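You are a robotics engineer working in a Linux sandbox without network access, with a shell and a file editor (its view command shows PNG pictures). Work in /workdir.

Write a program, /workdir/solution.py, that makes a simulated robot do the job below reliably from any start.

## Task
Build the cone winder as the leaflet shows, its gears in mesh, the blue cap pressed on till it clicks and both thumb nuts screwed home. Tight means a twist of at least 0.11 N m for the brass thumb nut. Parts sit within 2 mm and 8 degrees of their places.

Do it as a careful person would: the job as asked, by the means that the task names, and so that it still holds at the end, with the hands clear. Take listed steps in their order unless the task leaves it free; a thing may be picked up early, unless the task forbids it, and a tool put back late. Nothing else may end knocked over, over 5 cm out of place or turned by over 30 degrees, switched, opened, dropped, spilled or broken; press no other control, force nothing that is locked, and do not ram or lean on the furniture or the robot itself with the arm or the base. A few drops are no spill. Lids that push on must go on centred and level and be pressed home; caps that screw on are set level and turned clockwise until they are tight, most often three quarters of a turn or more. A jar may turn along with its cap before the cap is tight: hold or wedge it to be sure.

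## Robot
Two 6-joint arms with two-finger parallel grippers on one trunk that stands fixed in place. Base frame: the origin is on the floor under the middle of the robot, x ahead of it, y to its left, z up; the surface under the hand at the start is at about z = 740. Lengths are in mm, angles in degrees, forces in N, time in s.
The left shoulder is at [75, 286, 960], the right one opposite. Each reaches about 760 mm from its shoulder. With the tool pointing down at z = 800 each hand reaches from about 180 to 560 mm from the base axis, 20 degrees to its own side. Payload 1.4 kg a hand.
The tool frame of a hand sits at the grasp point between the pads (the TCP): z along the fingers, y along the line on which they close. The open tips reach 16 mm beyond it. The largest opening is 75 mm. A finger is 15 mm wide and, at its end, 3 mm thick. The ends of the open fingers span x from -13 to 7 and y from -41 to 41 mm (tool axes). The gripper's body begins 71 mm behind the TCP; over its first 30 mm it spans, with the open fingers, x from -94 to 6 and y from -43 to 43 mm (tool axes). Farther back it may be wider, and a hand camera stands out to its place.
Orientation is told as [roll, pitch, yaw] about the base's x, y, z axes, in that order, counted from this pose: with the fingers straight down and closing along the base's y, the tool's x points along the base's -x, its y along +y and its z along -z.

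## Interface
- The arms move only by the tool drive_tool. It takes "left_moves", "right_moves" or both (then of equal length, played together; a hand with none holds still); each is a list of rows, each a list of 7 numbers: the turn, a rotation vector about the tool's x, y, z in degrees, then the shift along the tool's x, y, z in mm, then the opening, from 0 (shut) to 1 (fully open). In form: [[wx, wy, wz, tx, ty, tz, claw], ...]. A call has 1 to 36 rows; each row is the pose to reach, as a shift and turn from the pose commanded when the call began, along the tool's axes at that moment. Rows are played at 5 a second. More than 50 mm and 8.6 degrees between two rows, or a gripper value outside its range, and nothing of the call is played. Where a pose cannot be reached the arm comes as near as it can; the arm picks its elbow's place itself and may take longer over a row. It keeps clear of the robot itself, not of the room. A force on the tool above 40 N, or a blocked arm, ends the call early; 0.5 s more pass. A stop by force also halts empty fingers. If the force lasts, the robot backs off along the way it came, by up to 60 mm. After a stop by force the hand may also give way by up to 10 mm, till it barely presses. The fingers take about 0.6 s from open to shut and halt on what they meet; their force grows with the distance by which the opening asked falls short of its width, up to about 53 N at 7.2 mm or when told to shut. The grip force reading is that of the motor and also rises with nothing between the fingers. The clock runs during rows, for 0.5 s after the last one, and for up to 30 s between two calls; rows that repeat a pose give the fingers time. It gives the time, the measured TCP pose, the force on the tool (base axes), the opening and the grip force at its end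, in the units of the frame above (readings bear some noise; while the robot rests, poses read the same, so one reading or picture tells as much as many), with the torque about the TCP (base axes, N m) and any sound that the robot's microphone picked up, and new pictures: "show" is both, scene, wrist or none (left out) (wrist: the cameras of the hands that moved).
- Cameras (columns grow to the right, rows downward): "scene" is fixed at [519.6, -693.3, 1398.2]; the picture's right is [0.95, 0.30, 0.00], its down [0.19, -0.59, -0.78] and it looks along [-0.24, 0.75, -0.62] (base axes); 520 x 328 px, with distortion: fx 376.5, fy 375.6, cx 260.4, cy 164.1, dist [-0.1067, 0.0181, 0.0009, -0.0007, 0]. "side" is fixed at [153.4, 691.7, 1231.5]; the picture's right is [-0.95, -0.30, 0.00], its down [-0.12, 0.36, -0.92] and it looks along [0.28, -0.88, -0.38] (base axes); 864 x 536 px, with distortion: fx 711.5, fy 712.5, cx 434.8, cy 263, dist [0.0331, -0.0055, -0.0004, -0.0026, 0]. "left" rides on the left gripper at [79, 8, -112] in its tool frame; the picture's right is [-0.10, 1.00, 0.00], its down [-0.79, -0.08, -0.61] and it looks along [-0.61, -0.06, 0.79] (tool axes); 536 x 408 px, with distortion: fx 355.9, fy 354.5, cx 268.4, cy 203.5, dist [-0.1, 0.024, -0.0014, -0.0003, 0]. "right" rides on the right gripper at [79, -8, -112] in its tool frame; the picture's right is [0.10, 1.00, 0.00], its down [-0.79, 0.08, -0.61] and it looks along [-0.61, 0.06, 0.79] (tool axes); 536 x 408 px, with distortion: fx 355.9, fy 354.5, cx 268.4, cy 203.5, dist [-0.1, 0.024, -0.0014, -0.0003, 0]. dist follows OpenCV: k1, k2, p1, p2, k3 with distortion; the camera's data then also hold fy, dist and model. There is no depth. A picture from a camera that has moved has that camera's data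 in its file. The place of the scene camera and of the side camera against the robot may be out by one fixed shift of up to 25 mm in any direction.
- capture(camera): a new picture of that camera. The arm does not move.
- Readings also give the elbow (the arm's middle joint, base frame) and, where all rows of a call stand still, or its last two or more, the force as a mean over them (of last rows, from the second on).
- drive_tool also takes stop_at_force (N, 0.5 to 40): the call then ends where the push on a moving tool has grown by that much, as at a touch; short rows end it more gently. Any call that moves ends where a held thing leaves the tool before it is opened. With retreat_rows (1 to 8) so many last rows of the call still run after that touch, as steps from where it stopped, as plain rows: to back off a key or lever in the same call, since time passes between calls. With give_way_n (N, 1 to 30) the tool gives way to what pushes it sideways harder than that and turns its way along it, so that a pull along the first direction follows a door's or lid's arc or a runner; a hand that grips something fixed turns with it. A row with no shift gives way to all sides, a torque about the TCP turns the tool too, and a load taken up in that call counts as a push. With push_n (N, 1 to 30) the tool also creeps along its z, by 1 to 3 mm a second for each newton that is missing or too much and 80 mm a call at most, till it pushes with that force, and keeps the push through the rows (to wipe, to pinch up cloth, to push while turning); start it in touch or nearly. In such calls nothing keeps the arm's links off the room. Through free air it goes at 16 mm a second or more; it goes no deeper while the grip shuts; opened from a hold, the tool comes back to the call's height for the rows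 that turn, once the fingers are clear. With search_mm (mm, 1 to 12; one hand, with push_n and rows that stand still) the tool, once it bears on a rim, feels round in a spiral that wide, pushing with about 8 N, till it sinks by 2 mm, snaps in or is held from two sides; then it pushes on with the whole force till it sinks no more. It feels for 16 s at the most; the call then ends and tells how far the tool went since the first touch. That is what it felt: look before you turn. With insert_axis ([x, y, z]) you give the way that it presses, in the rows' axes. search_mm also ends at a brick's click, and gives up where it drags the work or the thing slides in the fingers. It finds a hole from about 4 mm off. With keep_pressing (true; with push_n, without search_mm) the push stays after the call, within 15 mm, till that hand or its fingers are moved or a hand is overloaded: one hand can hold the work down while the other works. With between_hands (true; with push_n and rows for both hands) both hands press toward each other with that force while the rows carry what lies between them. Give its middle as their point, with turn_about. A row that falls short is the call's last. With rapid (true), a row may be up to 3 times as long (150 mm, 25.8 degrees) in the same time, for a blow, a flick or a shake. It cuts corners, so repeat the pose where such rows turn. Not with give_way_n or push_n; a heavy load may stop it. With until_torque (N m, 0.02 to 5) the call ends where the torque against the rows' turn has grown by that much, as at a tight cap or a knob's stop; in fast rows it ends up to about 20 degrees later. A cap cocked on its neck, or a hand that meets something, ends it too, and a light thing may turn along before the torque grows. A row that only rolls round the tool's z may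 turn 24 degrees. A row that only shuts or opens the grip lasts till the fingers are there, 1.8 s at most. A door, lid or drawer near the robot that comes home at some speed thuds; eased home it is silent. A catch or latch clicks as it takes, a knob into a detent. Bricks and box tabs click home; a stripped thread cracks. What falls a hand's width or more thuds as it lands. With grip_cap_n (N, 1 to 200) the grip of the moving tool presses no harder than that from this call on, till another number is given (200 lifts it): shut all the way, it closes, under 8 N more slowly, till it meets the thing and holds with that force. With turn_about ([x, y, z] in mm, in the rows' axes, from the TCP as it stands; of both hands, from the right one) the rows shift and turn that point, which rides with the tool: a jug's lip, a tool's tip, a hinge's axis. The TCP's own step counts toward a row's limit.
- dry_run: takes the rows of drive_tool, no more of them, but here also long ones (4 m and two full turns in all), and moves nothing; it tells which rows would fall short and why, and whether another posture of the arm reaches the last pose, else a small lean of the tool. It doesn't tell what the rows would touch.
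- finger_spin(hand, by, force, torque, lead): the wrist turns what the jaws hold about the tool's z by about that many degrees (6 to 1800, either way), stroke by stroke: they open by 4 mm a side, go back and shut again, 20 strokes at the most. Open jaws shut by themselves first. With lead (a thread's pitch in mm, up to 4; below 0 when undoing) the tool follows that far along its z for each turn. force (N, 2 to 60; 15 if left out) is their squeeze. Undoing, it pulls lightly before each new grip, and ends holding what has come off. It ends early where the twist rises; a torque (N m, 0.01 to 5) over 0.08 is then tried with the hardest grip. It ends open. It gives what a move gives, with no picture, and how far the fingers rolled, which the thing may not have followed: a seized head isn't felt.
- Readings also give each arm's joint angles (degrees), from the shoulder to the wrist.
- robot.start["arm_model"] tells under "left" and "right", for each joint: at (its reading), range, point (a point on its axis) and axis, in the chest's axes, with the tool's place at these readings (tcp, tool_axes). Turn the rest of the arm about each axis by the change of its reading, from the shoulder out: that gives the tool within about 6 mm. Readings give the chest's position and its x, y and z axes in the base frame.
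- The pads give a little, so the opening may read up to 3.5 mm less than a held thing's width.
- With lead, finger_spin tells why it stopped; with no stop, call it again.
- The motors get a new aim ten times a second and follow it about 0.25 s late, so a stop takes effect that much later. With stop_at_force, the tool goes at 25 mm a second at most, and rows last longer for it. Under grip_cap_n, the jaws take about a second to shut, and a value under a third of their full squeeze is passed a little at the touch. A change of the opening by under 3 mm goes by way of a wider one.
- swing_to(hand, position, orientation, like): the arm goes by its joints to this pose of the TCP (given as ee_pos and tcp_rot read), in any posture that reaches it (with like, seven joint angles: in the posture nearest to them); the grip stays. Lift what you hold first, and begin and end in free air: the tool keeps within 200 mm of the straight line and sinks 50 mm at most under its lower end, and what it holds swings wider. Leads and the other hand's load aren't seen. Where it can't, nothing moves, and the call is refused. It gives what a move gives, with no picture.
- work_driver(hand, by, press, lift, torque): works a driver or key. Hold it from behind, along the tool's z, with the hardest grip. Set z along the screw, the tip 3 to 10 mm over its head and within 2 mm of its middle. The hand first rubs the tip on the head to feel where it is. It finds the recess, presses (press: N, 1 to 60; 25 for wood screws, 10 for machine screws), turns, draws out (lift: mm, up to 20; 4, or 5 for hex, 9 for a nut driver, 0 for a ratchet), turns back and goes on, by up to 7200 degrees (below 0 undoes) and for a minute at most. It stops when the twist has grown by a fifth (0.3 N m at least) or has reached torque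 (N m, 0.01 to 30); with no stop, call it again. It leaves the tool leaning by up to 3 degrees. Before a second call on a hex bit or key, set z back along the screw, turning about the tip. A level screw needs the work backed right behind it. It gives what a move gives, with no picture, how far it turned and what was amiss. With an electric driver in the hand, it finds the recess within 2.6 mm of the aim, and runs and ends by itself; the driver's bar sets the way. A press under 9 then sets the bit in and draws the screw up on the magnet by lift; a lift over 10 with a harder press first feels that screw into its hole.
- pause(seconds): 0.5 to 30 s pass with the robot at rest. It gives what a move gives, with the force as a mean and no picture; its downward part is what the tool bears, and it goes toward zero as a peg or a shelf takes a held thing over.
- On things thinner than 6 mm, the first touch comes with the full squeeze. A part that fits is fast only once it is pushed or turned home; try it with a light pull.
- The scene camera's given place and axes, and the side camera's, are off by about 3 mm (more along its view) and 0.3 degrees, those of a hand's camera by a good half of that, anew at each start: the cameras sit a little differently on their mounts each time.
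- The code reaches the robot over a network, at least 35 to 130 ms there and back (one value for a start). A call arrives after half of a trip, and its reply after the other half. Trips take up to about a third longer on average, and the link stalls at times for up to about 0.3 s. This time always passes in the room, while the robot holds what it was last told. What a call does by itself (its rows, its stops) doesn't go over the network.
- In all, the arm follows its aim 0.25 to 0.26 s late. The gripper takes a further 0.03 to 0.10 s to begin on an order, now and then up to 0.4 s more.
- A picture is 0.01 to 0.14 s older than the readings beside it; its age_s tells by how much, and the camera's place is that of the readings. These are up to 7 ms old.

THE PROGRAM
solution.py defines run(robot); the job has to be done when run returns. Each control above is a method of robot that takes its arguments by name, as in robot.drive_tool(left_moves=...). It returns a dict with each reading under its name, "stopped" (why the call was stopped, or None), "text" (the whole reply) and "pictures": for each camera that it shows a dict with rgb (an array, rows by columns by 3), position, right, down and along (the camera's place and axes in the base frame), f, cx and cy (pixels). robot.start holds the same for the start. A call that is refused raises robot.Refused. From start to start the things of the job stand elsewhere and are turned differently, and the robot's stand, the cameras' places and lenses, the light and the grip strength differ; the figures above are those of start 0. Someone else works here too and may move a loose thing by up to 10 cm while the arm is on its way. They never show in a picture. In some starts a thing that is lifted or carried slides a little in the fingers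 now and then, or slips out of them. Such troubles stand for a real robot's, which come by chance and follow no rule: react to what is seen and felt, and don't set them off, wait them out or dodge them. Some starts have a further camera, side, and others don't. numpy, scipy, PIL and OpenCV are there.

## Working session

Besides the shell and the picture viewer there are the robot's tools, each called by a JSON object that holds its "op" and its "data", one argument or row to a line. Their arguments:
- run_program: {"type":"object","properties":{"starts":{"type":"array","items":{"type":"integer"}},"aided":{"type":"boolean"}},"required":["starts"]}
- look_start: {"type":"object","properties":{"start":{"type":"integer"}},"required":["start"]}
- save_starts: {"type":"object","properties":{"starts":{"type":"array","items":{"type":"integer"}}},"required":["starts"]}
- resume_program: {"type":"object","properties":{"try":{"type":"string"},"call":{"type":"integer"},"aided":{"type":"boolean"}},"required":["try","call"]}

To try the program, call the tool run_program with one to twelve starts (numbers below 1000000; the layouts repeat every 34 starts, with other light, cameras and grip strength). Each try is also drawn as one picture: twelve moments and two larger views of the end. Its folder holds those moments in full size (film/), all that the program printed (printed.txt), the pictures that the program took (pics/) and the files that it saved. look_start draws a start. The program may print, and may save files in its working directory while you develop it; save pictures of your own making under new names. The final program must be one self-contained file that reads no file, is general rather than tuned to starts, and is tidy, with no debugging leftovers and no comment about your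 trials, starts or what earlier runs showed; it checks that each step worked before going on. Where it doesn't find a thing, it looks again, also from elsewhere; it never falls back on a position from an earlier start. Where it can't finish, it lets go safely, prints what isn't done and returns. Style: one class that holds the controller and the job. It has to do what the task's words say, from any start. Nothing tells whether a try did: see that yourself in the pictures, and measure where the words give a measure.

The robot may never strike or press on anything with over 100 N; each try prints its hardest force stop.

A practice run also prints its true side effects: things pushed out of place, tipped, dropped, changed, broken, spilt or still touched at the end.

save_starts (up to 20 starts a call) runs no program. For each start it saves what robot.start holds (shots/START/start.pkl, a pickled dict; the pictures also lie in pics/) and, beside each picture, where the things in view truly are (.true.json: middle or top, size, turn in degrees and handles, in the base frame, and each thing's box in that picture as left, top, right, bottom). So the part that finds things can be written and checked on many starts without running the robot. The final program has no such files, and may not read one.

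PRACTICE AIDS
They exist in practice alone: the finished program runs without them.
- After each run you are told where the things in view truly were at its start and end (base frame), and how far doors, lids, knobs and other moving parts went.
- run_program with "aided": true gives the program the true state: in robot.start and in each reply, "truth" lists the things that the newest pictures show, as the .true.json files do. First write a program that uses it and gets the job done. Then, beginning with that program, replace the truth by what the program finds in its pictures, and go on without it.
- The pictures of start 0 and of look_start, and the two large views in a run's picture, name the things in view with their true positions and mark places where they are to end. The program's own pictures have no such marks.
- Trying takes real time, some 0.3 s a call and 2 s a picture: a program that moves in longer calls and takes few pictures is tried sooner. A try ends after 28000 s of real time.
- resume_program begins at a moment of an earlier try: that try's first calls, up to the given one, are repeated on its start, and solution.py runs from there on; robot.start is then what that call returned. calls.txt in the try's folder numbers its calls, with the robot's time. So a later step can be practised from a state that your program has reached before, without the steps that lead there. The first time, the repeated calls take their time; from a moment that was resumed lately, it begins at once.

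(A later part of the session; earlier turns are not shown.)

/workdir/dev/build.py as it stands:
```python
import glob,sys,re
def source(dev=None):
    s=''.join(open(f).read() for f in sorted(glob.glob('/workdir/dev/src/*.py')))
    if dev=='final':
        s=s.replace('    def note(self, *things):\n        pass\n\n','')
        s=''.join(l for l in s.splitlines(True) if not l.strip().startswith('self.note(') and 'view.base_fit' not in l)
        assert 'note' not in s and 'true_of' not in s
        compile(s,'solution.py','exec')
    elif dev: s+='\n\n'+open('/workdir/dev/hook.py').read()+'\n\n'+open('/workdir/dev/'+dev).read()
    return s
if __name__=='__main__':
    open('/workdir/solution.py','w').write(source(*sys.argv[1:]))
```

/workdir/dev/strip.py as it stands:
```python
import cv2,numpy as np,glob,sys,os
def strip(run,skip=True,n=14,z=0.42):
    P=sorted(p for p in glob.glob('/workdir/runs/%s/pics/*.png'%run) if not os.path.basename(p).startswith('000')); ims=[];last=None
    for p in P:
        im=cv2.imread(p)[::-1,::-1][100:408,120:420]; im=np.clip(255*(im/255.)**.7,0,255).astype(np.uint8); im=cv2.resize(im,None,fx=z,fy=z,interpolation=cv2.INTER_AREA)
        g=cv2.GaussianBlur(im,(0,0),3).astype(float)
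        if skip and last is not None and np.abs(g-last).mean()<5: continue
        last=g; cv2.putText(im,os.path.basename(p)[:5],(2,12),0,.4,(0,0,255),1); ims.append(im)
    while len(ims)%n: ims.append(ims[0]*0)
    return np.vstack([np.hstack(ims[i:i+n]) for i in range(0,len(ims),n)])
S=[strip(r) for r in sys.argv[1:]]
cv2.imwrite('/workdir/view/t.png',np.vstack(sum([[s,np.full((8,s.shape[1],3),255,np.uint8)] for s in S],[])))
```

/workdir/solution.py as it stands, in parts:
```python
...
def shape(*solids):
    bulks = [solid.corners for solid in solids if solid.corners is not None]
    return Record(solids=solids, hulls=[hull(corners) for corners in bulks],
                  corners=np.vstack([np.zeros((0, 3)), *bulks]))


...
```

```bash
cd /workdir/dev; grep -v "look\|route" ../runs/049_start148/log.txt | cut -c1-220; cat ../runs/049_start148/printed.txt; python build.py final; awk 'length>120' ../solution.py | head; diff final_v3.py ../solution.py; python -m pyflakes ../solution.py 2>&1 | head
```

```text
[0 1070/3] 3 True [522.  -19.3 740. ]
[0 1070/6] 7 True [522.  -19.3 740. ]
[0 1070/6] 10 True [522.  -19.3 740. ]
[0 1070/6] 14 True [522.  -19.3 740. ]
[653 903/22] crank at 0.39 [  0.1  -0.2   0.4  -1.1   2.2 -95.2] T540,23,816 y174 t2 f788 T515,-73,870 y-110 t0 f863;515,26,810 y-99 t0 f803
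[653 903/23] crank plan 95.18 left 35.00 -60.00 35.18 2.71
[666 927/74] crank at 0.47 [ 0.  -0.4 -0.2 -2.3  0.1 -2.4] T516,51,816 y-93 t2 f788 T515,-73,870 y-110 t0 f863;515,26,810 y-99 t0 f803
1447c1447
<         The cap and the cone plate need a clearer sighting, as what lies under them looks somewhat like them.
---
>         What lies under a part may have an outline somewhat like it, so a faint sighting needs its colour too.
1449c1449
<         kind = part.kind
---
>         kind, blockers = part.kind, self.blockers(part)
1457,1458c1457,1458
<         best = best_fit(view, kind.model, priors, spread_of(0.8, 0.8, 1.5, lean, lean, 3), blockers=self.blockers(part))
<         there = best.support > (0.42 if kind is CAP or kind is CONE_PLATE else 0.28) and best.count > 15
---
>         best = best_fit(view, kind.model, priors, spread_of(0.8, 0.8, 1.5, lean, lean, 3), blockers=blockers)
>         there = best.count > 15 and best.support > (0.28 if tone_share(view, kind, best.pose, blockers) > 0.4 else 0.48)
1974a1975,2005
>     def see_crank(self, part, seat):
>         """Look how the crank is turned on its shaft."""
>         priors = [seat.pose @ upright(yaw=yaw) @ frame(axes=turn([0, -2, 0])) for yaw in range(-180, 180, 3)]
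>         for height, tilt in ((170, 0), (170, 25), (230, 10)):
>             view = self.overlook(carry(part.pose, [-25, 0, 15]), height, tilt)
>             found = best_fit(view, CRANK.model, priors, spread_of(0.5, 0.5, 1, 1, 1, 3), blockers=self.blockers(part))
>             if found.support > 0.3:
>                 part.pose, part.tried = upright(seat.pose[:3, 3], yaw_of(found.pose)), []
>                 return
>         raise Trouble("the crank isn't made out on its shaft")
> 
>     def turn_crank(self, part, by):
>         """Lead the crank round by its handle, in a light grip, as far toward an angle as one hand can."""
>         for angle in (by, by / 2, by / 4):
>             plan = self.plan_mounting(part, self.seat(LEFT_SHAFT, SQUARE_SEAT, yaw_of(part.pose) + angle, CRANK.period))
>             if plan.cost < 100:
>                 break
>         else:
>             raise Trouble("no hand can turn the crank")
>         arm, opening = plan.arm, CRANK.grip.width + 14
>         arc = [grip_pose(CRANK.grip, raised(part.pose, 12) @ upright(yaw=yaw), plan.first + yaw, plan.tilt)
>                for yaw in np.linspace(0, angle, int(abs(angle) / 5) + 2)]
>         self.travel(arm, raised(arc[0], 40), opening)
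>         self.settle(arm, arc[0])
>         self.grasp(arm, 0, 12)
>         self.trace(arm, arc[1:], touching=True)
>         self.settle(arm, arc[-1], 0.8)
>         self.grasp(arm, opening)
>         part.pose = part.pose @ upright(yaw=angle)
>         self.glide(arm, raised(arc[-1], 40))
> 
1978d2008
<         priors = [seat.pose @ upright(yaw=yaw) @ frame(axes=turn([0, -2, 0])) for yaw in range(-60, 61, 3)]
1980,1985c2010,2011
<         for _ in range(4):
<             view = self.overlook(carry(part.pose, [-25, 0, 15]), 170)
<             found = best_fit(view, CRANK.model, priors, spread_of(0.5, 0.5, 1, 1, 1, 3), blockers=self.blockers(part))
<             if found.support < 0.3:
<                 raise Trouble("the crank isn't made out on its shaft")
<             part.pose, part.tried = upright(seat.pose[:3, 3], yaw_of(found.pose)), []
---
>         for _ in range(7):
>             self.see_crank(part, seat)
1989,2000c2015,2016
<             beyond = beyond * (beyond * missing > 0) + np.clip(0.7 * missing, -4, 4)
<             plan = self.plan_mounting(part, seat)
<             if plan.cost > 100:
<                 break
<             start, end = (grip_pose(CRANK.grip, raised(pose, 12), plan.first, plan.tilt)
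<                           for pose in (part.pose, seat.pose @ upright(yaw=beyond)))
<             self.travel(plan.arm, raised(start, 40), CRANK.grip.width + 14)
<             self.settle(plan.arm, start)
<             self.grasp(plan.arm, 0, 12)
<             self.settle(plan.arm, end, 0.8)
<             self.grasp(plan.arm, CRANK.grip.width + 14)
<             self.glide(plan.arm, raised(end, 40))
---
>             beyond = beyond * (beyond * missing > 0) + np.clip(0.7 * missing, -4, 4) if abs(missing) < 30 else 0.0
>             self.turn_crank(part, missing + beyond)
python3.13: No module named pyflakes
```

```bash
cd /workdir/dev; cp ../solution.py final_v4.py; python -c "import ast;ast.parse(open('/workdir/solution.py').read())"; grep -c "self.note\|true_of" ../solution.py
```

```text
0
```

{"op": "run_program", "data": {
  "starts": [182,187,189,158,159,160,161,162,163,164,165,166]
}}

```text
start 182: the program ran to its end; ended at 888 s after 508 calls; force stops 0; side effects: none; picture: runs/050_start182/film.png
truly, at the start (base frame, mm): large gear wheel middle [514.0, 160.0, 763.0], turned -79.0 degrees; brass gear wheel middle [543.0, -211.0, 749.0], turned -99.0 degrees; small gear wheel middle [472.0, -172.0, 762.0], turned -85.0 degrees; crank handle middle [290.0, 82.0, 766.0], turned -86.0 degrees; cone plate middle [314.0, -58.0, 746.0], turned -114.0 degrees; winding cone middle [348.0, -206.0, 770.0], turned -73.0 degrees; yarn guide middle [451.0, -272.0, 787.0], turned -56.0 degrees; brass thumb nut middle [417.0, 64.0, 747.0], turned -94.0 degrees; brass thumb nut middle [399.0, -6.0, 747.0], turned -99.0 degrees; blue cap middle [369.0, 198.0, 747.0], turned -78.0 degrees; black peg middle [430.0, 345.0, 761.0],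 turned -90.0 degrees; black peg middle [430.0, 305.0, 761.0], turned -90.0 degrees; black peg middle [470.0, 345.0, 761.0], turned -90.0 degrees; black peg middle [430.0, 265.0, 761.0], turned -90.0 degrees; black peg middle [470.0, 305.0, 761.0], turned -90.0 degrees; black peg middle [510.0, 345.0, 761.0], turned -90.0 degrees
truly, at the end (base frame, mm): large gear wheel middle [515.0, 26.0, 779.0], turned -88.0 degrees; brass gear wheel middle [515.0, -34.0, 765.0], turned -73.0 degrees; small gear wheel middle [515.0, -72.0, 778.0], turned -82.0 degrees; crank handle middle [514.0, 51.0, 816.0], turned -89.0 degrees; cone plate middle [515.0, -72.0, 796.0], turned 8.0 degrees; winding cone middle [515.0, -72.0, 832.0], turned -62.0 degrees; yarn guide middle [473.0, -113.0, 801.0], turned -91.0 degrees; brass thumb nut middle [515.0, 26.0, 810.0], turned -94.0 degrees; brass thumb nut middle [515.0, -73.0, 870.0], turned -99.0 degrees; blue cap middle [515.0, -35.0, 782.0], turned -121.0 degrees; black peg middle [430.0, 345.0, 761.0], turned -90.0 degrees; black peg middle [430.0, 305.0, 761.0], turned -90.0 degrees; black peg middle [430.0, 265.0, 761.0], turned -90.0 degrees; black peg middle [470.0, 345.0, 761.0], turned -90.0 degrees; black peg middle [470.0, 305.0, 761.0], turned -90.0 degrees; black peg middle [470.0, 265.0, 761.0], turned -90.0 degrees

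start 187: the program ran to its end; ended at 885 s after 492 calls; force stops 0; side effects: none; picture: runs/050_start187/film.png
truly, at the start (base frame, mm): large gear wheel middle [480.0, 182.0, 763.0], turned -96.0 degrees; brass gear wheel middle [522.0, -191.0, 749.0], turned -111.0 degrees; small gear wheel middle [390.0, -208.0, 762.0], turned -99.0 degrees; crank handle middle [369.0, 120.0, 766.0], turned -101.0 degrees; cone plate middle [277.0, -108.0, 746.0], turned -119.0 degrees; winding cone middle [256.0, -193.0, 770.0], turned -119.0 degrees; yarn guide middle [517.0, -259.0, 787.0], turned -94.0 degrees; brass thumb nut middle [282.0, 45.0, 747.0], turned -115.0 degrees; brass thumb nut middle [342.0, -20.0, 747.0], turned -77.0 degrees; blue cap middle [310.0, 132.0, 747.0], turned -102.0 degrees; black peg middle [380.0, 265.0, 761.0], turned -90.0 degrees; black peg middle [420.0, 265.0, 761.0], turned -90.0 degrees; black peg middle [380.0, 305.0, 761.0], turned -90.0 degrees; black peg middle [460.0, 265.0, 761.0], turned -90.0 degrees; black peg middle [420.0, 305.0, 761.0], turned -90.0 degrees; black peg middle [380.0, 345.0, 761.0], turned -90.0 degrees
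truly, at the end (base frame, mm): large gear wheel middle [465.0, 26.0, 779.0], turned -91.0 degrees; brass gear wheel middle [465.0, -35.0, 765.0], turned -46.0 degrees; small gear wheel middle [465.0, -73.0, 778.0], turned -100.0 degrees; crank handle middle [465.0, 51.0, 816.0], turned -90.0 degrees; cone plate middle [465.0, -73.0, 796.0], turned 169.0 degrees; winding cone middle [465.0, -73.0, 832.0], turned 102.0 degrees; yarn guide middle [423.0, -114.0, 801.0], turned -91.0 degrees; brass thumb nut middle [465.0, -72.0, 870.0], turned -176.0 degrees; brass thumb nut middle [465.0, 26.0, 810.0], turned -72.0 degrees; blue cap middle [465.0, -35.0, 782.0], turned -79.0 degrees; black peg middle [380.0, 345.0, 761.0], turned -90.0 degrees; black peg middle [380.0, 305.0, 761.0], turned -90.0 degrees; black peg middle [420.0, 345.0, 761.0], turned -90.0 degrees; black peg middle [380.0, 265.0, 761.0], turned -90.0 degrees; black peg middle [420.0, 305.0, 761.0], turned -90.0 degrees; black peg middle [460.0, 345.0, 761.0], turned -90.0 degrees

start 189: the program ran to its end; ended at 908 s after 507 calls; force stops 0; side effects: none; picture: runs/050_start189/film.png
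truly, at the start (base frame, mm): large gear wheel middle [556.0, 114.0, 763.0], turned -126.0 degrees; brass gear wheel middle [564.0, -271.0, 749.0], turned -110.0 degrees; small gear wheel middle [488.0, -243.0, 762.0], turned -122.0 degrees; crank handle middle [459.0, 98.0, 766.0], turned -67.0 degrees; cone plate middle [386.0, -97.0, 746.0], turned -81.0 degrees; winding cone middle [309.0, -212.0, 770.0], turned -96.0 degrees; yarn guide middle [468.0, -307.0, 787.0], turned -123.0 degrees; brass thumb nut middle [315.0, -90.0, 747.0], turned -84.0 degrees; brass thumb nut middle [375.0, 2.0, 747.0], turned -82.0 degrees; blue cap middle [295.0, -27.0, 747.0], turned -80.0 degrees; black peg middle [430.0, 215.0, 761.0], turned -90.0 degrees; black peg middle [430.0, 255.0, 761.0], turned -90.0 degrees; black peg middle [470.0, 215.0, 761.0], turned -90.0 degrees; black peg middle [470.0, 255.0, 761.0], turned -90.0 degrees; black peg middle [430.0, 295.0, 761.0], turned -90.0 degrees; black peg middle [510.0, 215.0, 761.0], turned -90.0 degrees
truly, at the end (base frame, mm): large gear wheel middle [515.0, -24.0, 779.0], turned 180.0 degrees; brass gear wheel middle [515.0, -85.0, 765.0], turned 117.0 degrees; small gear wheel middle [515.0, -123.0, 778.0], turned -126.0 degrees; crank handle middle [515.0, 1.0, 816.0], turned -90.0 degrees; cone plate middle [515.0, -123.0, 796.0], turned -36.0 degrees; winding cone middle [515.0, -123.0, 832.0], turned -47.0 degrees; yarn guide middle [473.0, -163.0, 801.0], turned 90.0 degrees; brass thumb nut middle [515.0, -123.0, 870.0], turned -54.0 degrees; brass thumb nut middle [515.0, -24.0, 810.0], turned -79.0 degrees; blue cap middle [515.0, -85.0, 782.0], turned 47.0 degrees; black peg middle [430.0, 295.0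, 761.0], turned -90.0 degrees; black peg middle [430.0, 255.0, 761.0], turned -90.0 degrees; black peg middle [470.0, 295.0, 761.0], turned -90.0 degrees; black peg middle [430.0, 215.0, 761.0], turned -90.0 degrees; black peg middle [470.0, 255.0, 761.0], turned -90.0 degrees; black peg middle [510.0, 295.0, 761.0], turned -90.0 degrees

start 158: the program ran to its end; ended at 925 s after 519 calls; force stops 0; side effects: none; picture: runs/050_start158/film.png
truly, at the start (base frame, mm): large gear wheel middle [537.0, 163.0, 763.0], turned -90.0 degrees; brass gear wheel middle [529.0, -248.0, 749.0], turned -92.0 degrees; small gear wheel middle [446.0, -185.0, 762.0], turned -82.0 degrees; crank handle middle [426.0, 172.0, 766.0], turned -67.0 degrees; cone plate middle [278.0, -118.0, 746.0], turned -84.0 degrees; winding cone middle [282.0, -196.0, 770.0], turned -64.0 degrees; yarn guide middle [346.0, -283.0, 787.0], turned -97.0 degrees; brass thumb nut middle [254.0, 15.0, 747.0], turned -105.0 degrees; brass thumb nut middle [331.0, 18.0, 747.0], turned -76.0 degrees; blue cap middle [260.0, 159.0, 747.0], turned -106.0 degrees; black peg middle [380.0, 265.0, 761.0], turned -90.0 degrees; black peg middle [420.0, 265.0, 761.0], turned -90.0 degrees; black peg middle [380.0, 305.0, 761.0], turned -90.0 degrees; black peg middle [460.0, 265.0, 761.0], turned -90.0 degrees; black peg middle [420.0, 305.0, 761.0], turned -90.0 degrees; black peg middle [380.0, 345.0, 761.0], turned -90.0 degrees
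truly, at the end (base frame, mm): large gear wheel middle [465.0, 26.0, 779.0], turned -90.0 degrees; brass gear wheel middle [465.0, -35.0, 765.0], turned -34.0 degrees; small gear wheel middle [465.0, -73.0, 778.0], turned -79.0 degrees; crank handle middle [466.0, 51.0, 816.0], turned -91.0 degrees; cone plate middle [465.0, -72.0, 796.0], turned -169.0 degrees; winding cone middle [465.0, -73.0, 832.0], turned 164.0 degrees; yarn guide middle [423.0, -113.0, 801.0], turned -90.0 degrees; brass thumb nut middle [465.0, -72.0, 870.0], turned 163.0 degrees; brass thumb nut middle [465.0, 26.0, 810.0], turned -40.0 degrees; blue cap middle [465.0, -35.0, 782.0], turned -123.0 degrees; black peg middle [380.0, 345.0, 761.0], turned -90.0 degrees; black peg middle [380.0, 305.0, 761.0], turned -90.0 degrees; black peg middle [420.0, 345.0, 761.0], turned -90.0 degrees; black peg middle [380.0, 265.0, 761.0], turned -90.0 degrees; black peg middle [420.0, 305.0, 761.0], turned -90.0 degrees; black peg middle [460.0, 345.0, 761.0], turned -90.0 degrees

start 159: the program ran to its end; ended at 1067 s after 576 calls; force stops 0; side effects: none; picture: runs/050_start159/film.png
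truly, at the start (base frame, mm): large gear wheel middle [562.0, 107.0, 763.0], turned -74.0 degrees; brass gear wheel middle [574.0, -277.0, 749.0], turned -77.0 degrees; small gear wheel middle [478.0, -263.0, 762.0], turned -83.0 degrees; crank handle middle [455.0, 114.0, 766.0], turned -72.0 degrees; cone plate middle [344.0, -120.0, 746.0], turned -79.0 degrees; winding cone middle [295.0, -208.0, 770.0], turned -101.0 degrees; yarn guide middle [539.0, -363.0, 787.0], turned -114.0 degrees; brass thumb nut middle [333.0, 52.0, 747.0], turned -74.0 degrees; brass thumb nut middle [373.0, -42.0, 747.0], turned -101.0 degrees; blue cap middle [394.0, 27.0, 747.0], turned -76.0 degrees; black peg middle [430.0, 215.0, 761.0], turned -90.0 degrees; black peg middle [470.0, 215.0, 761.0], turned -90.0 degrees; black peg middle [430.0, 255.0, 761.0], turned -90.0 degrees; black peg middle [470.0, 255.0, 761.0], turned -90.0 degrees; black peg middle [510.0, 215.0, 761.0], turned -90.0 degrees; black peg middle [430.0, 295.0, 761.0], turned -90.0 degrees
truly, at the end (base frame, mm): large gear wheel middle [515.0, -24.0, 779.0], turned -93.0 degrees; brass gear wheel middle [515.0, -85.0, 765.0], turned 12.0 degrees; small gear wheel middle [515.0, -123.0, 778.0], turned -87.0 degrees; crank handle middle [516.0, 1.0, 816.0], turned -93.0 degrees; cone plate middle [515.0, -123.0, 796.0], turned 3.0 degrees; winding cone middle [515.0, -122.0, 832.0], turned -29.0 degrees; yarn guide middle [473.0, -164.0, 801.0], turned -90.0 degrees; brass thumb nut middle [515.0, -123.0, 870.0], turned -70.0 degrees; brass thumb nut middle [515.0, -24.0, 810.0], turned 77.0 degrees; blue cap middle [515.0, -85.0, 782.0], turned -93.0 degrees; black peg middle [430.0, 295.0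, 761.0], turned -90.0 degrees; black peg middle [430.0, 255.0, 761.0], turned -90.0 degrees; black peg middle [470.0, 295.0, 761.0], turned -90.0 degrees; black peg middle [470.0, 255.0, 761.0], turned -90.0 degrees; black peg middle [430.0, 215.0, 761.0], turned -90.0 degrees; black peg middle [510.0, 295.0, 761.0], turned -90.0 degrees

start 160: the program ran to its end; ended at 1042 s after 644 calls; force stops 0; side effects: none; picture: runs/050_start160/film.png
truly, at the start (base frame, mm): large gear wheel middle [577.0, 159.0, 763.0], turned -89.0 degrees; brass gear wheel middle [606.0, -188.0, 749.0], turned -82.0 degrees; small gear wheel middle [515.0, -181.0, 762.0], turned -87.0 degrees; crank handle middle [474.0, 67.0, 766.0], turned -117.0 degrees; cone plate middle [388.0, -126.0, 746.0], turned -100.0 degrees; winding cone middle [496.0, -250.0, 770.0], turned -114.0 degrees; yarn guide middle [548.0, -315.0, 787.0], turned -110.0 degrees; brass thumb nut middle [382.0, 77.0, 747.0], turned -67.0 degrees; brass thumb nut middle [412.0, -29.0, 747.0], turned -92.0 degrees; blue cap middle [400.0, 194.0, 747.0], turned -83.0 degrees; black peg middle [480.0, 345.0, 761.0], turned -90.0 degrees; black peg middle [480.0, 305.0, 761.0], turned -90.0 degrees; black peg middle [520.0, 345.0, 761.0], turned -90.0 degrees; black peg middle [480.0, 265.0, 761.0], turned -90.0 degrees; black peg middle [520.0, 305.0, 761.0], turned -90.0 degrees; black peg middle [520.0, 265.0, 761.0], turned -90.0 degrees
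truly, at the end (base frame, mm): large gear wheel middle [565.0, 26.0, 779.0], turned -90.0 degrees; brass gear wheel middle [565.0, -34.0, 765.0], turned -72.0 degrees; small gear wheel middle [565.0, -73.0, 778.0], turned -87.0 degrees; crank handle middle [565.0, 51.0, 816.0], turned -90.0 degrees; cone plate middle [565.0, -73.0, 796.0], turned -85.0 degrees; winding cone middle [565.0, -72.0, 832.0], turned -113.0 degrees; yarn guide middle [523.0, -114.0, 801.0], turned -91.0 degrees; brass thumb nut middle [565.0, -73.0, 870.0], turned -82.0 degrees; brass thumb nut middle [565.0, 26.0, 810.0], turned -104.0 degrees; blue cap middle [565.0, -35.0, 782.0], turned -131.0 degrees; black peg middle [480.0, 345.0, 761.0], turned -90.0 degrees; black peg middle [480.0, 305.0, 761.0], turned -90.0 degrees; black peg middle [480.0, 265.0, 761.0], turned -90.0 degrees; black peg middle [520.0, 265.0, 761.0], turned -90.0 degrees; black peg middle [560.0, 305.0, 761.0], turned -90.0 degrees; black peg middle [560.0, 265.0, 761.0], turned -90.0 degrees

start 161: the program ran to its end; ended at 1071 s after 664 calls; force stops 0; side effects: none; picture: runs/050_start161/film.png
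truly, at the start (base frame, mm): large gear wheel middle [587.0, 165.0, 763.0], turned -91.0 degrees; brass gear wheel middle [591.0, -239.0, 749.0], turned -73.0 degrees; small gear wheel middle [501.0, -168.0, 762.0], turned -95.0 degrees; crank handle middle [474.0, 120.0, 766.0], turned -104.0 degrees; cone plate middle [402.0, -66.0, 746.0], turned -68.0 degrees; winding cone middle [366.0, -189.0, 770.0], turned -118.0 degrees; yarn guide middle [414.0, -260.0, 787.0], turned -88.0 degrees; brass thumb nut middle [416.0, 84.0, 747.0], turned -100.0 degrees; brass thumb nut middle [427.0, 25.0, 747.0], turned -116.0 degrees; blue cap middle [369.0, 115.0, 747.0], turned -84.0 degrees; black peg middle [480.0, 345.0, 761.0], turned -90.0 degrees; black peg middle [480.0, 305.0, 761.0], turned -90.0 degrees; black peg middle [520.0, 345.0, 761.0], turned -90.0 degrees; black peg middle [480.0, 265.0, 761.0], turned -90.0 degrees; black peg middle [520.0, 305.0, 761.0], turned -90.0 degrees; black peg middle [560.0, 345.0, 761.0], turned -90.0 degrees
truly, at the end (base frame, mm): large gear wheel middle [565.0, 26.0, 779.0], turned -92.0 degrees; brass gear wheel middle [565.0, -35.0, 765.0], turned -48.0 degrees; small gear wheel middle [565.0, -73.0, 778.0], turned -91.0 degrees; crank handle middle [566.0, 51.0, 816.0], turned -92.0 degrees; cone plate middle [565.0, -73.0, 796.0], turned -1.0 degrees; winding cone middle [565.0, -72.0, 832.0], turned -84.0 degrees; yarn guide middle [523.0, -113.0, 801.0], turned -91.0 degrees; brass thumb nut middle [565.0, -73.0, 870.0], turned -122.0 degrees; brass thumb nut middle [565.0, 26.0, 810.0], turned -120.0 degrees; blue cap middle [565.0, -35.0, 782.0], turned -89.0 degrees; black peg middle [480.0, 345.0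, 761.0], turned -90.0 degrees; black peg middle [480.0, 305.0, 761.0], turned -90.0 degrees; black peg middle [480.0, 265.0, 761.0], turned -90.0 degrees; black peg middle [520.0, 345.0, 761.0], turned -90.0 degrees; black peg middle [520.0, 305.0, 761.0], turned -90.0 degrees; black peg middle [520.0, 265.0, 761.0], turned -90.0 degrees

start 162: the program ran to its end; ended at 851 s after 482 calls; force stops 0; side effects: none; picture: runs/050_start162/film.png
truly, at the start (base frame, mm): large gear wheel middle [455.0, 125.0, 763.0], turned -94.0 degrees; brass gear wheel middle [513.0, -293.0, 749.0], turned -70.0 degrees; small gear wheel middle [410.0, -250.0, 762.0], turned -97.0 degrees; crank handle middle [354.0, 98.0, 766.0], turned -103.0 degrees; cone plate middle [329.0, -143.0, 746.0], turned -89.0 degrees; winding cone middle [303.0, -223.0, 770.0], turned -80.0 degrees; yarn guide middle [416.0, -359.0, 787.0], turned -120.0 degrees; brass thumb nut middle [290.0, -12.0, 747.0], turned -95.0 degrees; brass thumb nut middle [364.0, -56.0, 747.0], turned -70.0 degrees; blue cap middle [260.0, 33.0, 747.0], turned -96.0 degrees; black peg middle [380.0, 215.0, 761.0], turned -90.0 degrees; black peg middle [420.0, 215.0, 761.0], turned -90.0 degrees; black peg middle [380.0, 255.0, 761.0], turned -90.0 degrees; black peg middle [460.0, 215.0, 761.0], turned -90.0 degrees; black peg middle [420.0, 255.0, 761.0], turned -90.0 degrees; black peg middle [380.0, 295.0, 761.0], turned -90.0 degrees
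truly, at the end (base frame, mm): large gear wheel middle [465.0, -24.0, 779.0], turned -90.0 degrees; brass gear wheel middle [465.0, -85.0, 765.0], turned -6.0 degrees; small gear wheel middle [465.0, -123.0, 778.0], turned -100.0 degrees; crank handle middle [465.0, 1.0, 816.0], turned -91.0 degrees; cone plate middle [465.0, -123.0, 796.0], turned -10.0 degrees; winding cone middle [465.0, -122.0, 832.0], turned -125.0 degrees; yarn guide middle [423.0, -163.0, 801.0], turned 89.0 degrees; brass thumb nut middle [465.0, -122.0, 870.0], turned -150.0 degrees; brass thumb nut middle [465.0, -24.0, 810.0], turned -69.0 degrees; blue cap middle [465.0, -85.0, 782.0], turned -126.0 degrees; black peg middle [380.0, 295.0, 761.0], turned -90.0 degrees; black peg middle [420.0, 295.0, 761.0], turned -90.0 degrees; black peg middle [380.0, 255.0, 761.0], turned -90.0 degrees; black peg middle [420.0, 255.0, 761.0], turned -90.0 degrees; black peg middle [460.0, 295.0, 761.0], turned -90.0 degrees; black peg middle [380.0, 215.0, 761.0], turned -90.0 degrees

start 163: the program ran to its end; ended at 940 s after 500 calls; force stops 0; side effects: none; picture: runs/050_start163/film.png
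truly, at the start (base frame, mm): large gear wheel middle [476.0, 184.0, 763.0], turned -85.0 degrees; brass gear wheel middle [501.0, -210.0, 749.0], turned -114.0 degrees; small gear wheel middle [409.0, -212.0, 762.0], turned -103.0 degrees; crank handle middle [350.0, 161.0, 766.0], turned -109.0 degrees; cone plate middle [271.0, -66.0, 746.0], turned -98.0 degrees; winding cone middle [315.0, -190.0, 770.0], turned -83.0 degrees; yarn guide middle [440.0, -292.0, 787.0], turned -67.0 degrees; brass thumb nut middle [357.0, 87.0, 747.0], turned -86.0 degrees; brass thumb nut middle [284.0, 6.0, 747.0], turned -81.0 degrees; blue cap middle [273.0, 77.0, 747.0], turned -111.0 degrees; black peg middle [380.0, 265.0, 761.0], turned -90.0 degrees; black peg middle [420.0, 265.0, 761.0], turned -90.0 degrees; black peg middle [380.0, 305.0, 761.0], turned -90.0 degrees; black peg middle [460.0, 265.0, 761.0], turned -90.0 degrees; black peg middle [420.0, 305.0, 761.0], turned -90.0 degrees; black peg middle [380.0, 345.0, 761.0], turned -90.0 degrees
truly, at the end (base frame, mm): large gear wheel middle [465.0, 26.0, 779.0], turned -90.0 degrees; brass gear wheel middle [465.0, -35.0, 765.0], turned -48.0 degrees; small gear wheel middle [465.0, -73.0, 778.0], turned -92.0 degrees; crank handle middle [464.0, 51.0, 816.0], turned -88.0 degrees; cone plate middle [466.0, -73.0, 796.0], turned -92.0 degrees; winding cone middle [465.0, -72.0, 832.0], turned -83.0 degrees; yarn guide middle [423.0, -113.0, 801.0], turned -91.0 degrees; brass thumb nut middle [465.0, 26.0, 810.0], turned -86.0 degrees; brass thumb nut middle [465.0, -72.0, 870.0], turned -31.0 degrees; blue cap middle [465.0, -35.0, 782.0], turned -14.0 degrees; black peg middle [420.0, 305.0, 761.0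], turned -90.0 degrees; black peg middle [380.0, 265.0, 761.0], turned -90.0 degrees; black peg middle [420.0, 265.0, 761.0], turned -90.0 degrees; black peg middle [460.0, 305.0, 761.0], turned -90.0 degrees; black peg middle [460.0, 265.0, 761.0], turned -90.0 degrees; black peg middle [500.0, 305.0, 761.0], turned -90.0 degrees

start 164: the program ran to its end; ended at 878 s after 484 calls; force stops 0; side effects: none; picture: runs/050_start164/film.png
truly, at the start (base frame, mm): large gear wheel middle [469.0, 163.0, 763.0], turned -63.0 degrees; brass gear wheel middle [565.0, -232.0, 749.0], turned -77.0 degrees; small gear wheel middle [451.0, -228.0, 762.0], turned -103.0 degrees; crank handle middle [352.0, 175.0, 766.0], turned -106.0 degrees; cone plate middle [319.0, -126.0, 746.0], turned -77.0 degrees; winding cone middle [333.0, -264.0, 770.0], turned -100.0 degrees; yarn guide middle [459.0, -302.0, 787.0], turned -114.0 degrees; brass thumb nut middle [260.0, 14.0, 747.0], turned -94.0 degrees; brass thumb nut middle [316.0, -40.0, 747.0], turned -125.0 degrees; blue cap middle [268.0, 94.0, 747.0], turned -115.0 degrees; black peg middle [380.0, 305.0, 761.0], turned -90.0 degrees; black peg middle [380.0, 265.0, 761.0], turned -90.0 degrees; black peg middle [380.0, 345.0, 761.0], turned -90.0 degrees; black peg middle [420.0, 305.0, 761.0], turned -90.0 degrees; black peg middle [420.0, 265.0, 761.0], turned -90.0 degrees; black peg middle [420.0, 345.0, 761.0], turned -90.0 degrees
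truly, at the end (base frame, mm): large gear wheel middle [465.0, 26.0, 779.0], turned -92.0 degrees; brass gear wheel middle [465.0, -35.0, 765.0], turned -63.0 degrees; small gear wheel middle [465.0, -72.0, 778.0], turned -102.0 degrees; crank handle middle [466.0, 51.0, 816.0], turned -93.0 degrees; cone plate middle [465.0, -72.0, 796.0], turned -101.0 degrees; winding cone middle [465.0, -72.0, 832.0], turned -101.0 degrees; yarn guide middle [423.0, -113.0, 801.0], turned 90.0 degrees; brass thumb nut middle [465.0, -72.0, 870.0], turned -159.0 degrees; brass thumb nut middle [465.0, 26.0, 810.0], turned -101.0 degrees; blue cap middle [465.0, -35.0, 782.0], turned -121.0 degrees; black peg middle [380.0, 345.0, 761.0], turned -90.0 degrees; black peg middle [380.0, 305.0, 761.0], turned -90.0 degrees; black peg middle [420.0, 345.0, 761.0], turned -90.0 degrees; black peg middle [380.0, 265.0, 761.0], turned -90.0 degrees; black peg middle [420.0, 305.0, 761.0], turned -90.0 degrees; black peg middle [460.0, 345.0, 761.0], turned -90.0 degrees

start 165: the program ran to its end; ended at 970 s after 560 calls; force stops 0; side effects: none; picture: runs/050_start165/film.png
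truly, at the start (base frame, mm): large gear wheel middle [557.0, 126.0, 763.0], turned -80.0 degrees; brass gear wheel middle [535.0, -302.0, 749.0], turned -78.0 degrees; small gear wheel middle [514.0, -235.0, 762.0], turned -81.0 degrees; crank handle middle [404.0, 94.0, 766.0], turned -77.0 degrees; cone plate middle [342.0, -81.0, 746.0], turned -81.0 degrees; winding cone middle [376.0, -225.0, 770.0], turned -84.0 degrees; yarn guide middle [432.0, -305.0, 787.0], turned -54.0 degrees; brass thumb nut middle [373.0, -6.0, 747.0], turned -98.0 degrees; brass thumb nut middle [472.0, 61.0, 747.0], turned -105.0 degrees; blue cap middle [320.0, 68.0, 747.0], turned -61.0 degrees; black peg middle [430.0, 215.0, 761.0], turned -90.0 degrees; black peg middle [430.0, 255.0, 761.0], turned -90.0 degrees; black peg middle [470.0, 215.0, 761.0], turned -90.0 degrees; black peg middle [470.0, 255.0, 761.0], turned -90.0 degrees; black peg middle [430.0, 295.0, 761.0], turned -90.0 degrees; black peg middle [510.0, 215.0, 761.0], turned -90.0 degrees
truly, at the end (base frame, mm): large gear wheel middle [515.0, -24.0, 779.0], turned -90.0 degrees; brass gear wheel middle [515.0, -85.0, 765.0], turned -7.0 degrees; small gear wheel middle [515.0, -123.0, 778.0], turned -70.0 degrees; crank handle middle [514.0, 1.0, 816.0], turned -89.0 degrees; cone plate middle [515.0, -122.0, 796.0], turned -71.0 degrees; winding cone middle [515.0, -123.0, 832.0], turned 3.0 degrees; yarn guide middle [473.0, -163.0, 801.0], turned -90.0 degrees; brass thumb nut middle [515.0, -24.0, 810.0], turned -99.0 degrees; brass thumb nut middle [515.0, -123.0, 870.0], turned -108.0 degrees; blue cap middle [515.0, -85.0, 782.0], turned -9.0 degrees; black peg middle [430.0, 295.0, 761.0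], turned -90.0 degrees; black peg middle [430.0, 255.0, 761.0], turned -90.0 degrees; black peg middle [470.0, 295.0, 761.0], turned -90.0 degrees; black peg middle [430.0, 215.0, 761.0], turned -90.0 degrees; black peg middle [470.0, 255.0, 761.0], turned -90.0 degrees; black peg middle [510.0, 295.0, 761.0], turned -90.0 degrees

start 166: the program ran to its end; ended at 906 s after 523 calls; force stops 0; side effects: none; picture: runs/050_start166/film.png
truly, at the start (base frame, mm): large gear wheel middle [575.0, 100.0, 763.0], turned -82.0 degrees; brass gear wheel middle [569.0, -273.0, 749.0], turned -77.0 degrees; small gear wheel middle [490.0, -274.0, 762.0], turned -97.0 degrees; crank handle middle [435.0, 136.0, 766.0], turned -103.0 degrees; cone plate middle [384.0, -123.0, 746.0], turned -58.0 degrees; winding cone middle [355.0, -225.0, 770.0], turned -76.0 degrees; yarn guide middle [360.0, -311.0, 787.0], turned -102.0 degrees; brass thumb nut middle [407.0, 26.0, 747.0], turned -109.0 degrees; brass thumb nut middle [366.0, -36.0, 747.0], turned -59.0 degrees; blue cap middle [286.0, -3.0, 747.0], turned -126.0 degrees; black peg middle [430.0, 215.0, 761.0], turned -90.0 degrees; black peg middle [470.0, 215.0, 761.0], turned -90.0 degrees; black peg middle [430.0, 255.0, 761.0], turned -90.0 degrees; black peg middle [470.0, 255.0, 761.0], turned -90.0 degrees; black peg middle [510.0, 215.0, 761.0], turned -90.0 degrees; black peg middle [430.0, 295.0, 761.0], turned -90.0 degrees
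truly, at the end (base frame, mm): large gear wheel middle [515.0, -24.0, 779.0], turned -90.0 degrees; brass gear wheel middle [515.0, -84.0, 765.0], turned -6.0 degrees; small gear wheel middle [515.0, -122.0, 778.0], turned -100.0 degrees; crank handle middle [515.0, 1.0, 816.0], turned -90.0 degrees; cone plate middle [515.0, -122.0, 796.0], turned -13.0 degrees; winding cone middle [515.0, -123.0, 832.0], turned -100.0 degrees; yarn guide middle [473.0, -163.0, 801.0], turned 90.0 degrees; brass thumb nut middle [515.0, -24.0, 810.0], turned -110.0 degrees; brass thumb nut middle [515.0, -123.0, 870.0], turned -60.0 degrees; blue cap middle [515.0, -85.0, 782.0], turned -126.0 degrees; black peg middle [430.0, 295.0, 761.0], turned -90.0 degrees; black peg middle [430.0, 255.0, 761.0], turned -90.0 degrees; black peg middle [470.0, 295.0, 761.0], turned -90.0 degrees; black peg middle [470.0, 255.0, 761.0], turned -90.0 degrees; black peg middle [430.0, 215.0, 761.0], turned -90.0 degrees; black peg middle [510.0, 295.0, 761.0], turned -90.0 degrees
```

```bash
cd /workdir/dev; cmp ../solution.py final_v4.py && cmp ../solution.py ../runs/050_start166/solution.py && echo same; for d in ../runs/050_*; do echo "$(basename $d): [$(cat $d/printed.txt)] pics $(ls $d/pics/*.png | wc -l)"; done
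python - <<'E'
import cv2,glob,numpy as np,os
ims=[]
for d in sorted(glob.glob('/workdir/runs/050_*')):
    im=cv2.imread(sorted(glob.glob(d+'/film/*.png'))[-1]); im=cv2.resize(im,(440,int(440*im.shape[0]/im.shape[1])),interpolation=cv2.INTER_AREA); cv2.putText(im,d[-3:],(4,20),0,.7,(0,0,255),2); ims.append(im)
h=min(i.shape[0] for i in ims); ims=[i[:h] for i in ims]
cv2.imwrite('/workdir/view/end.png',np.vstack([np.hstack(ims[i:i+4]) for i in range(0,12,4)]))
E
python strip.py 050_start159 050_start160 050_start161; cp ../view/t.png ../view/a.png; python strip.py 050_start158 050_start163 050_start165;  cp ../view/t.png ../view/b.png; python strip.py 050_start162 050_start164 050_start166;  cp ../view/t.png ../view/c.png; python strip.py 050_start182 050_start187 050_start189;  cp ../view/t.png ../view/d.png
```

```text
same
050_start158: [] pics 108
050_start159: [] pics 122
050_start160: [] pics 121
050_start161: [] pics 118
050_start162: [] pics 104
050_start163: [] pics 108
050_start164: [] pics 106
050_start165: [] pics 116
050_start166: [] pics 107
050_start182: [] pics 105
050_start187: [] pics 103
050_start189: [] pics 108
```

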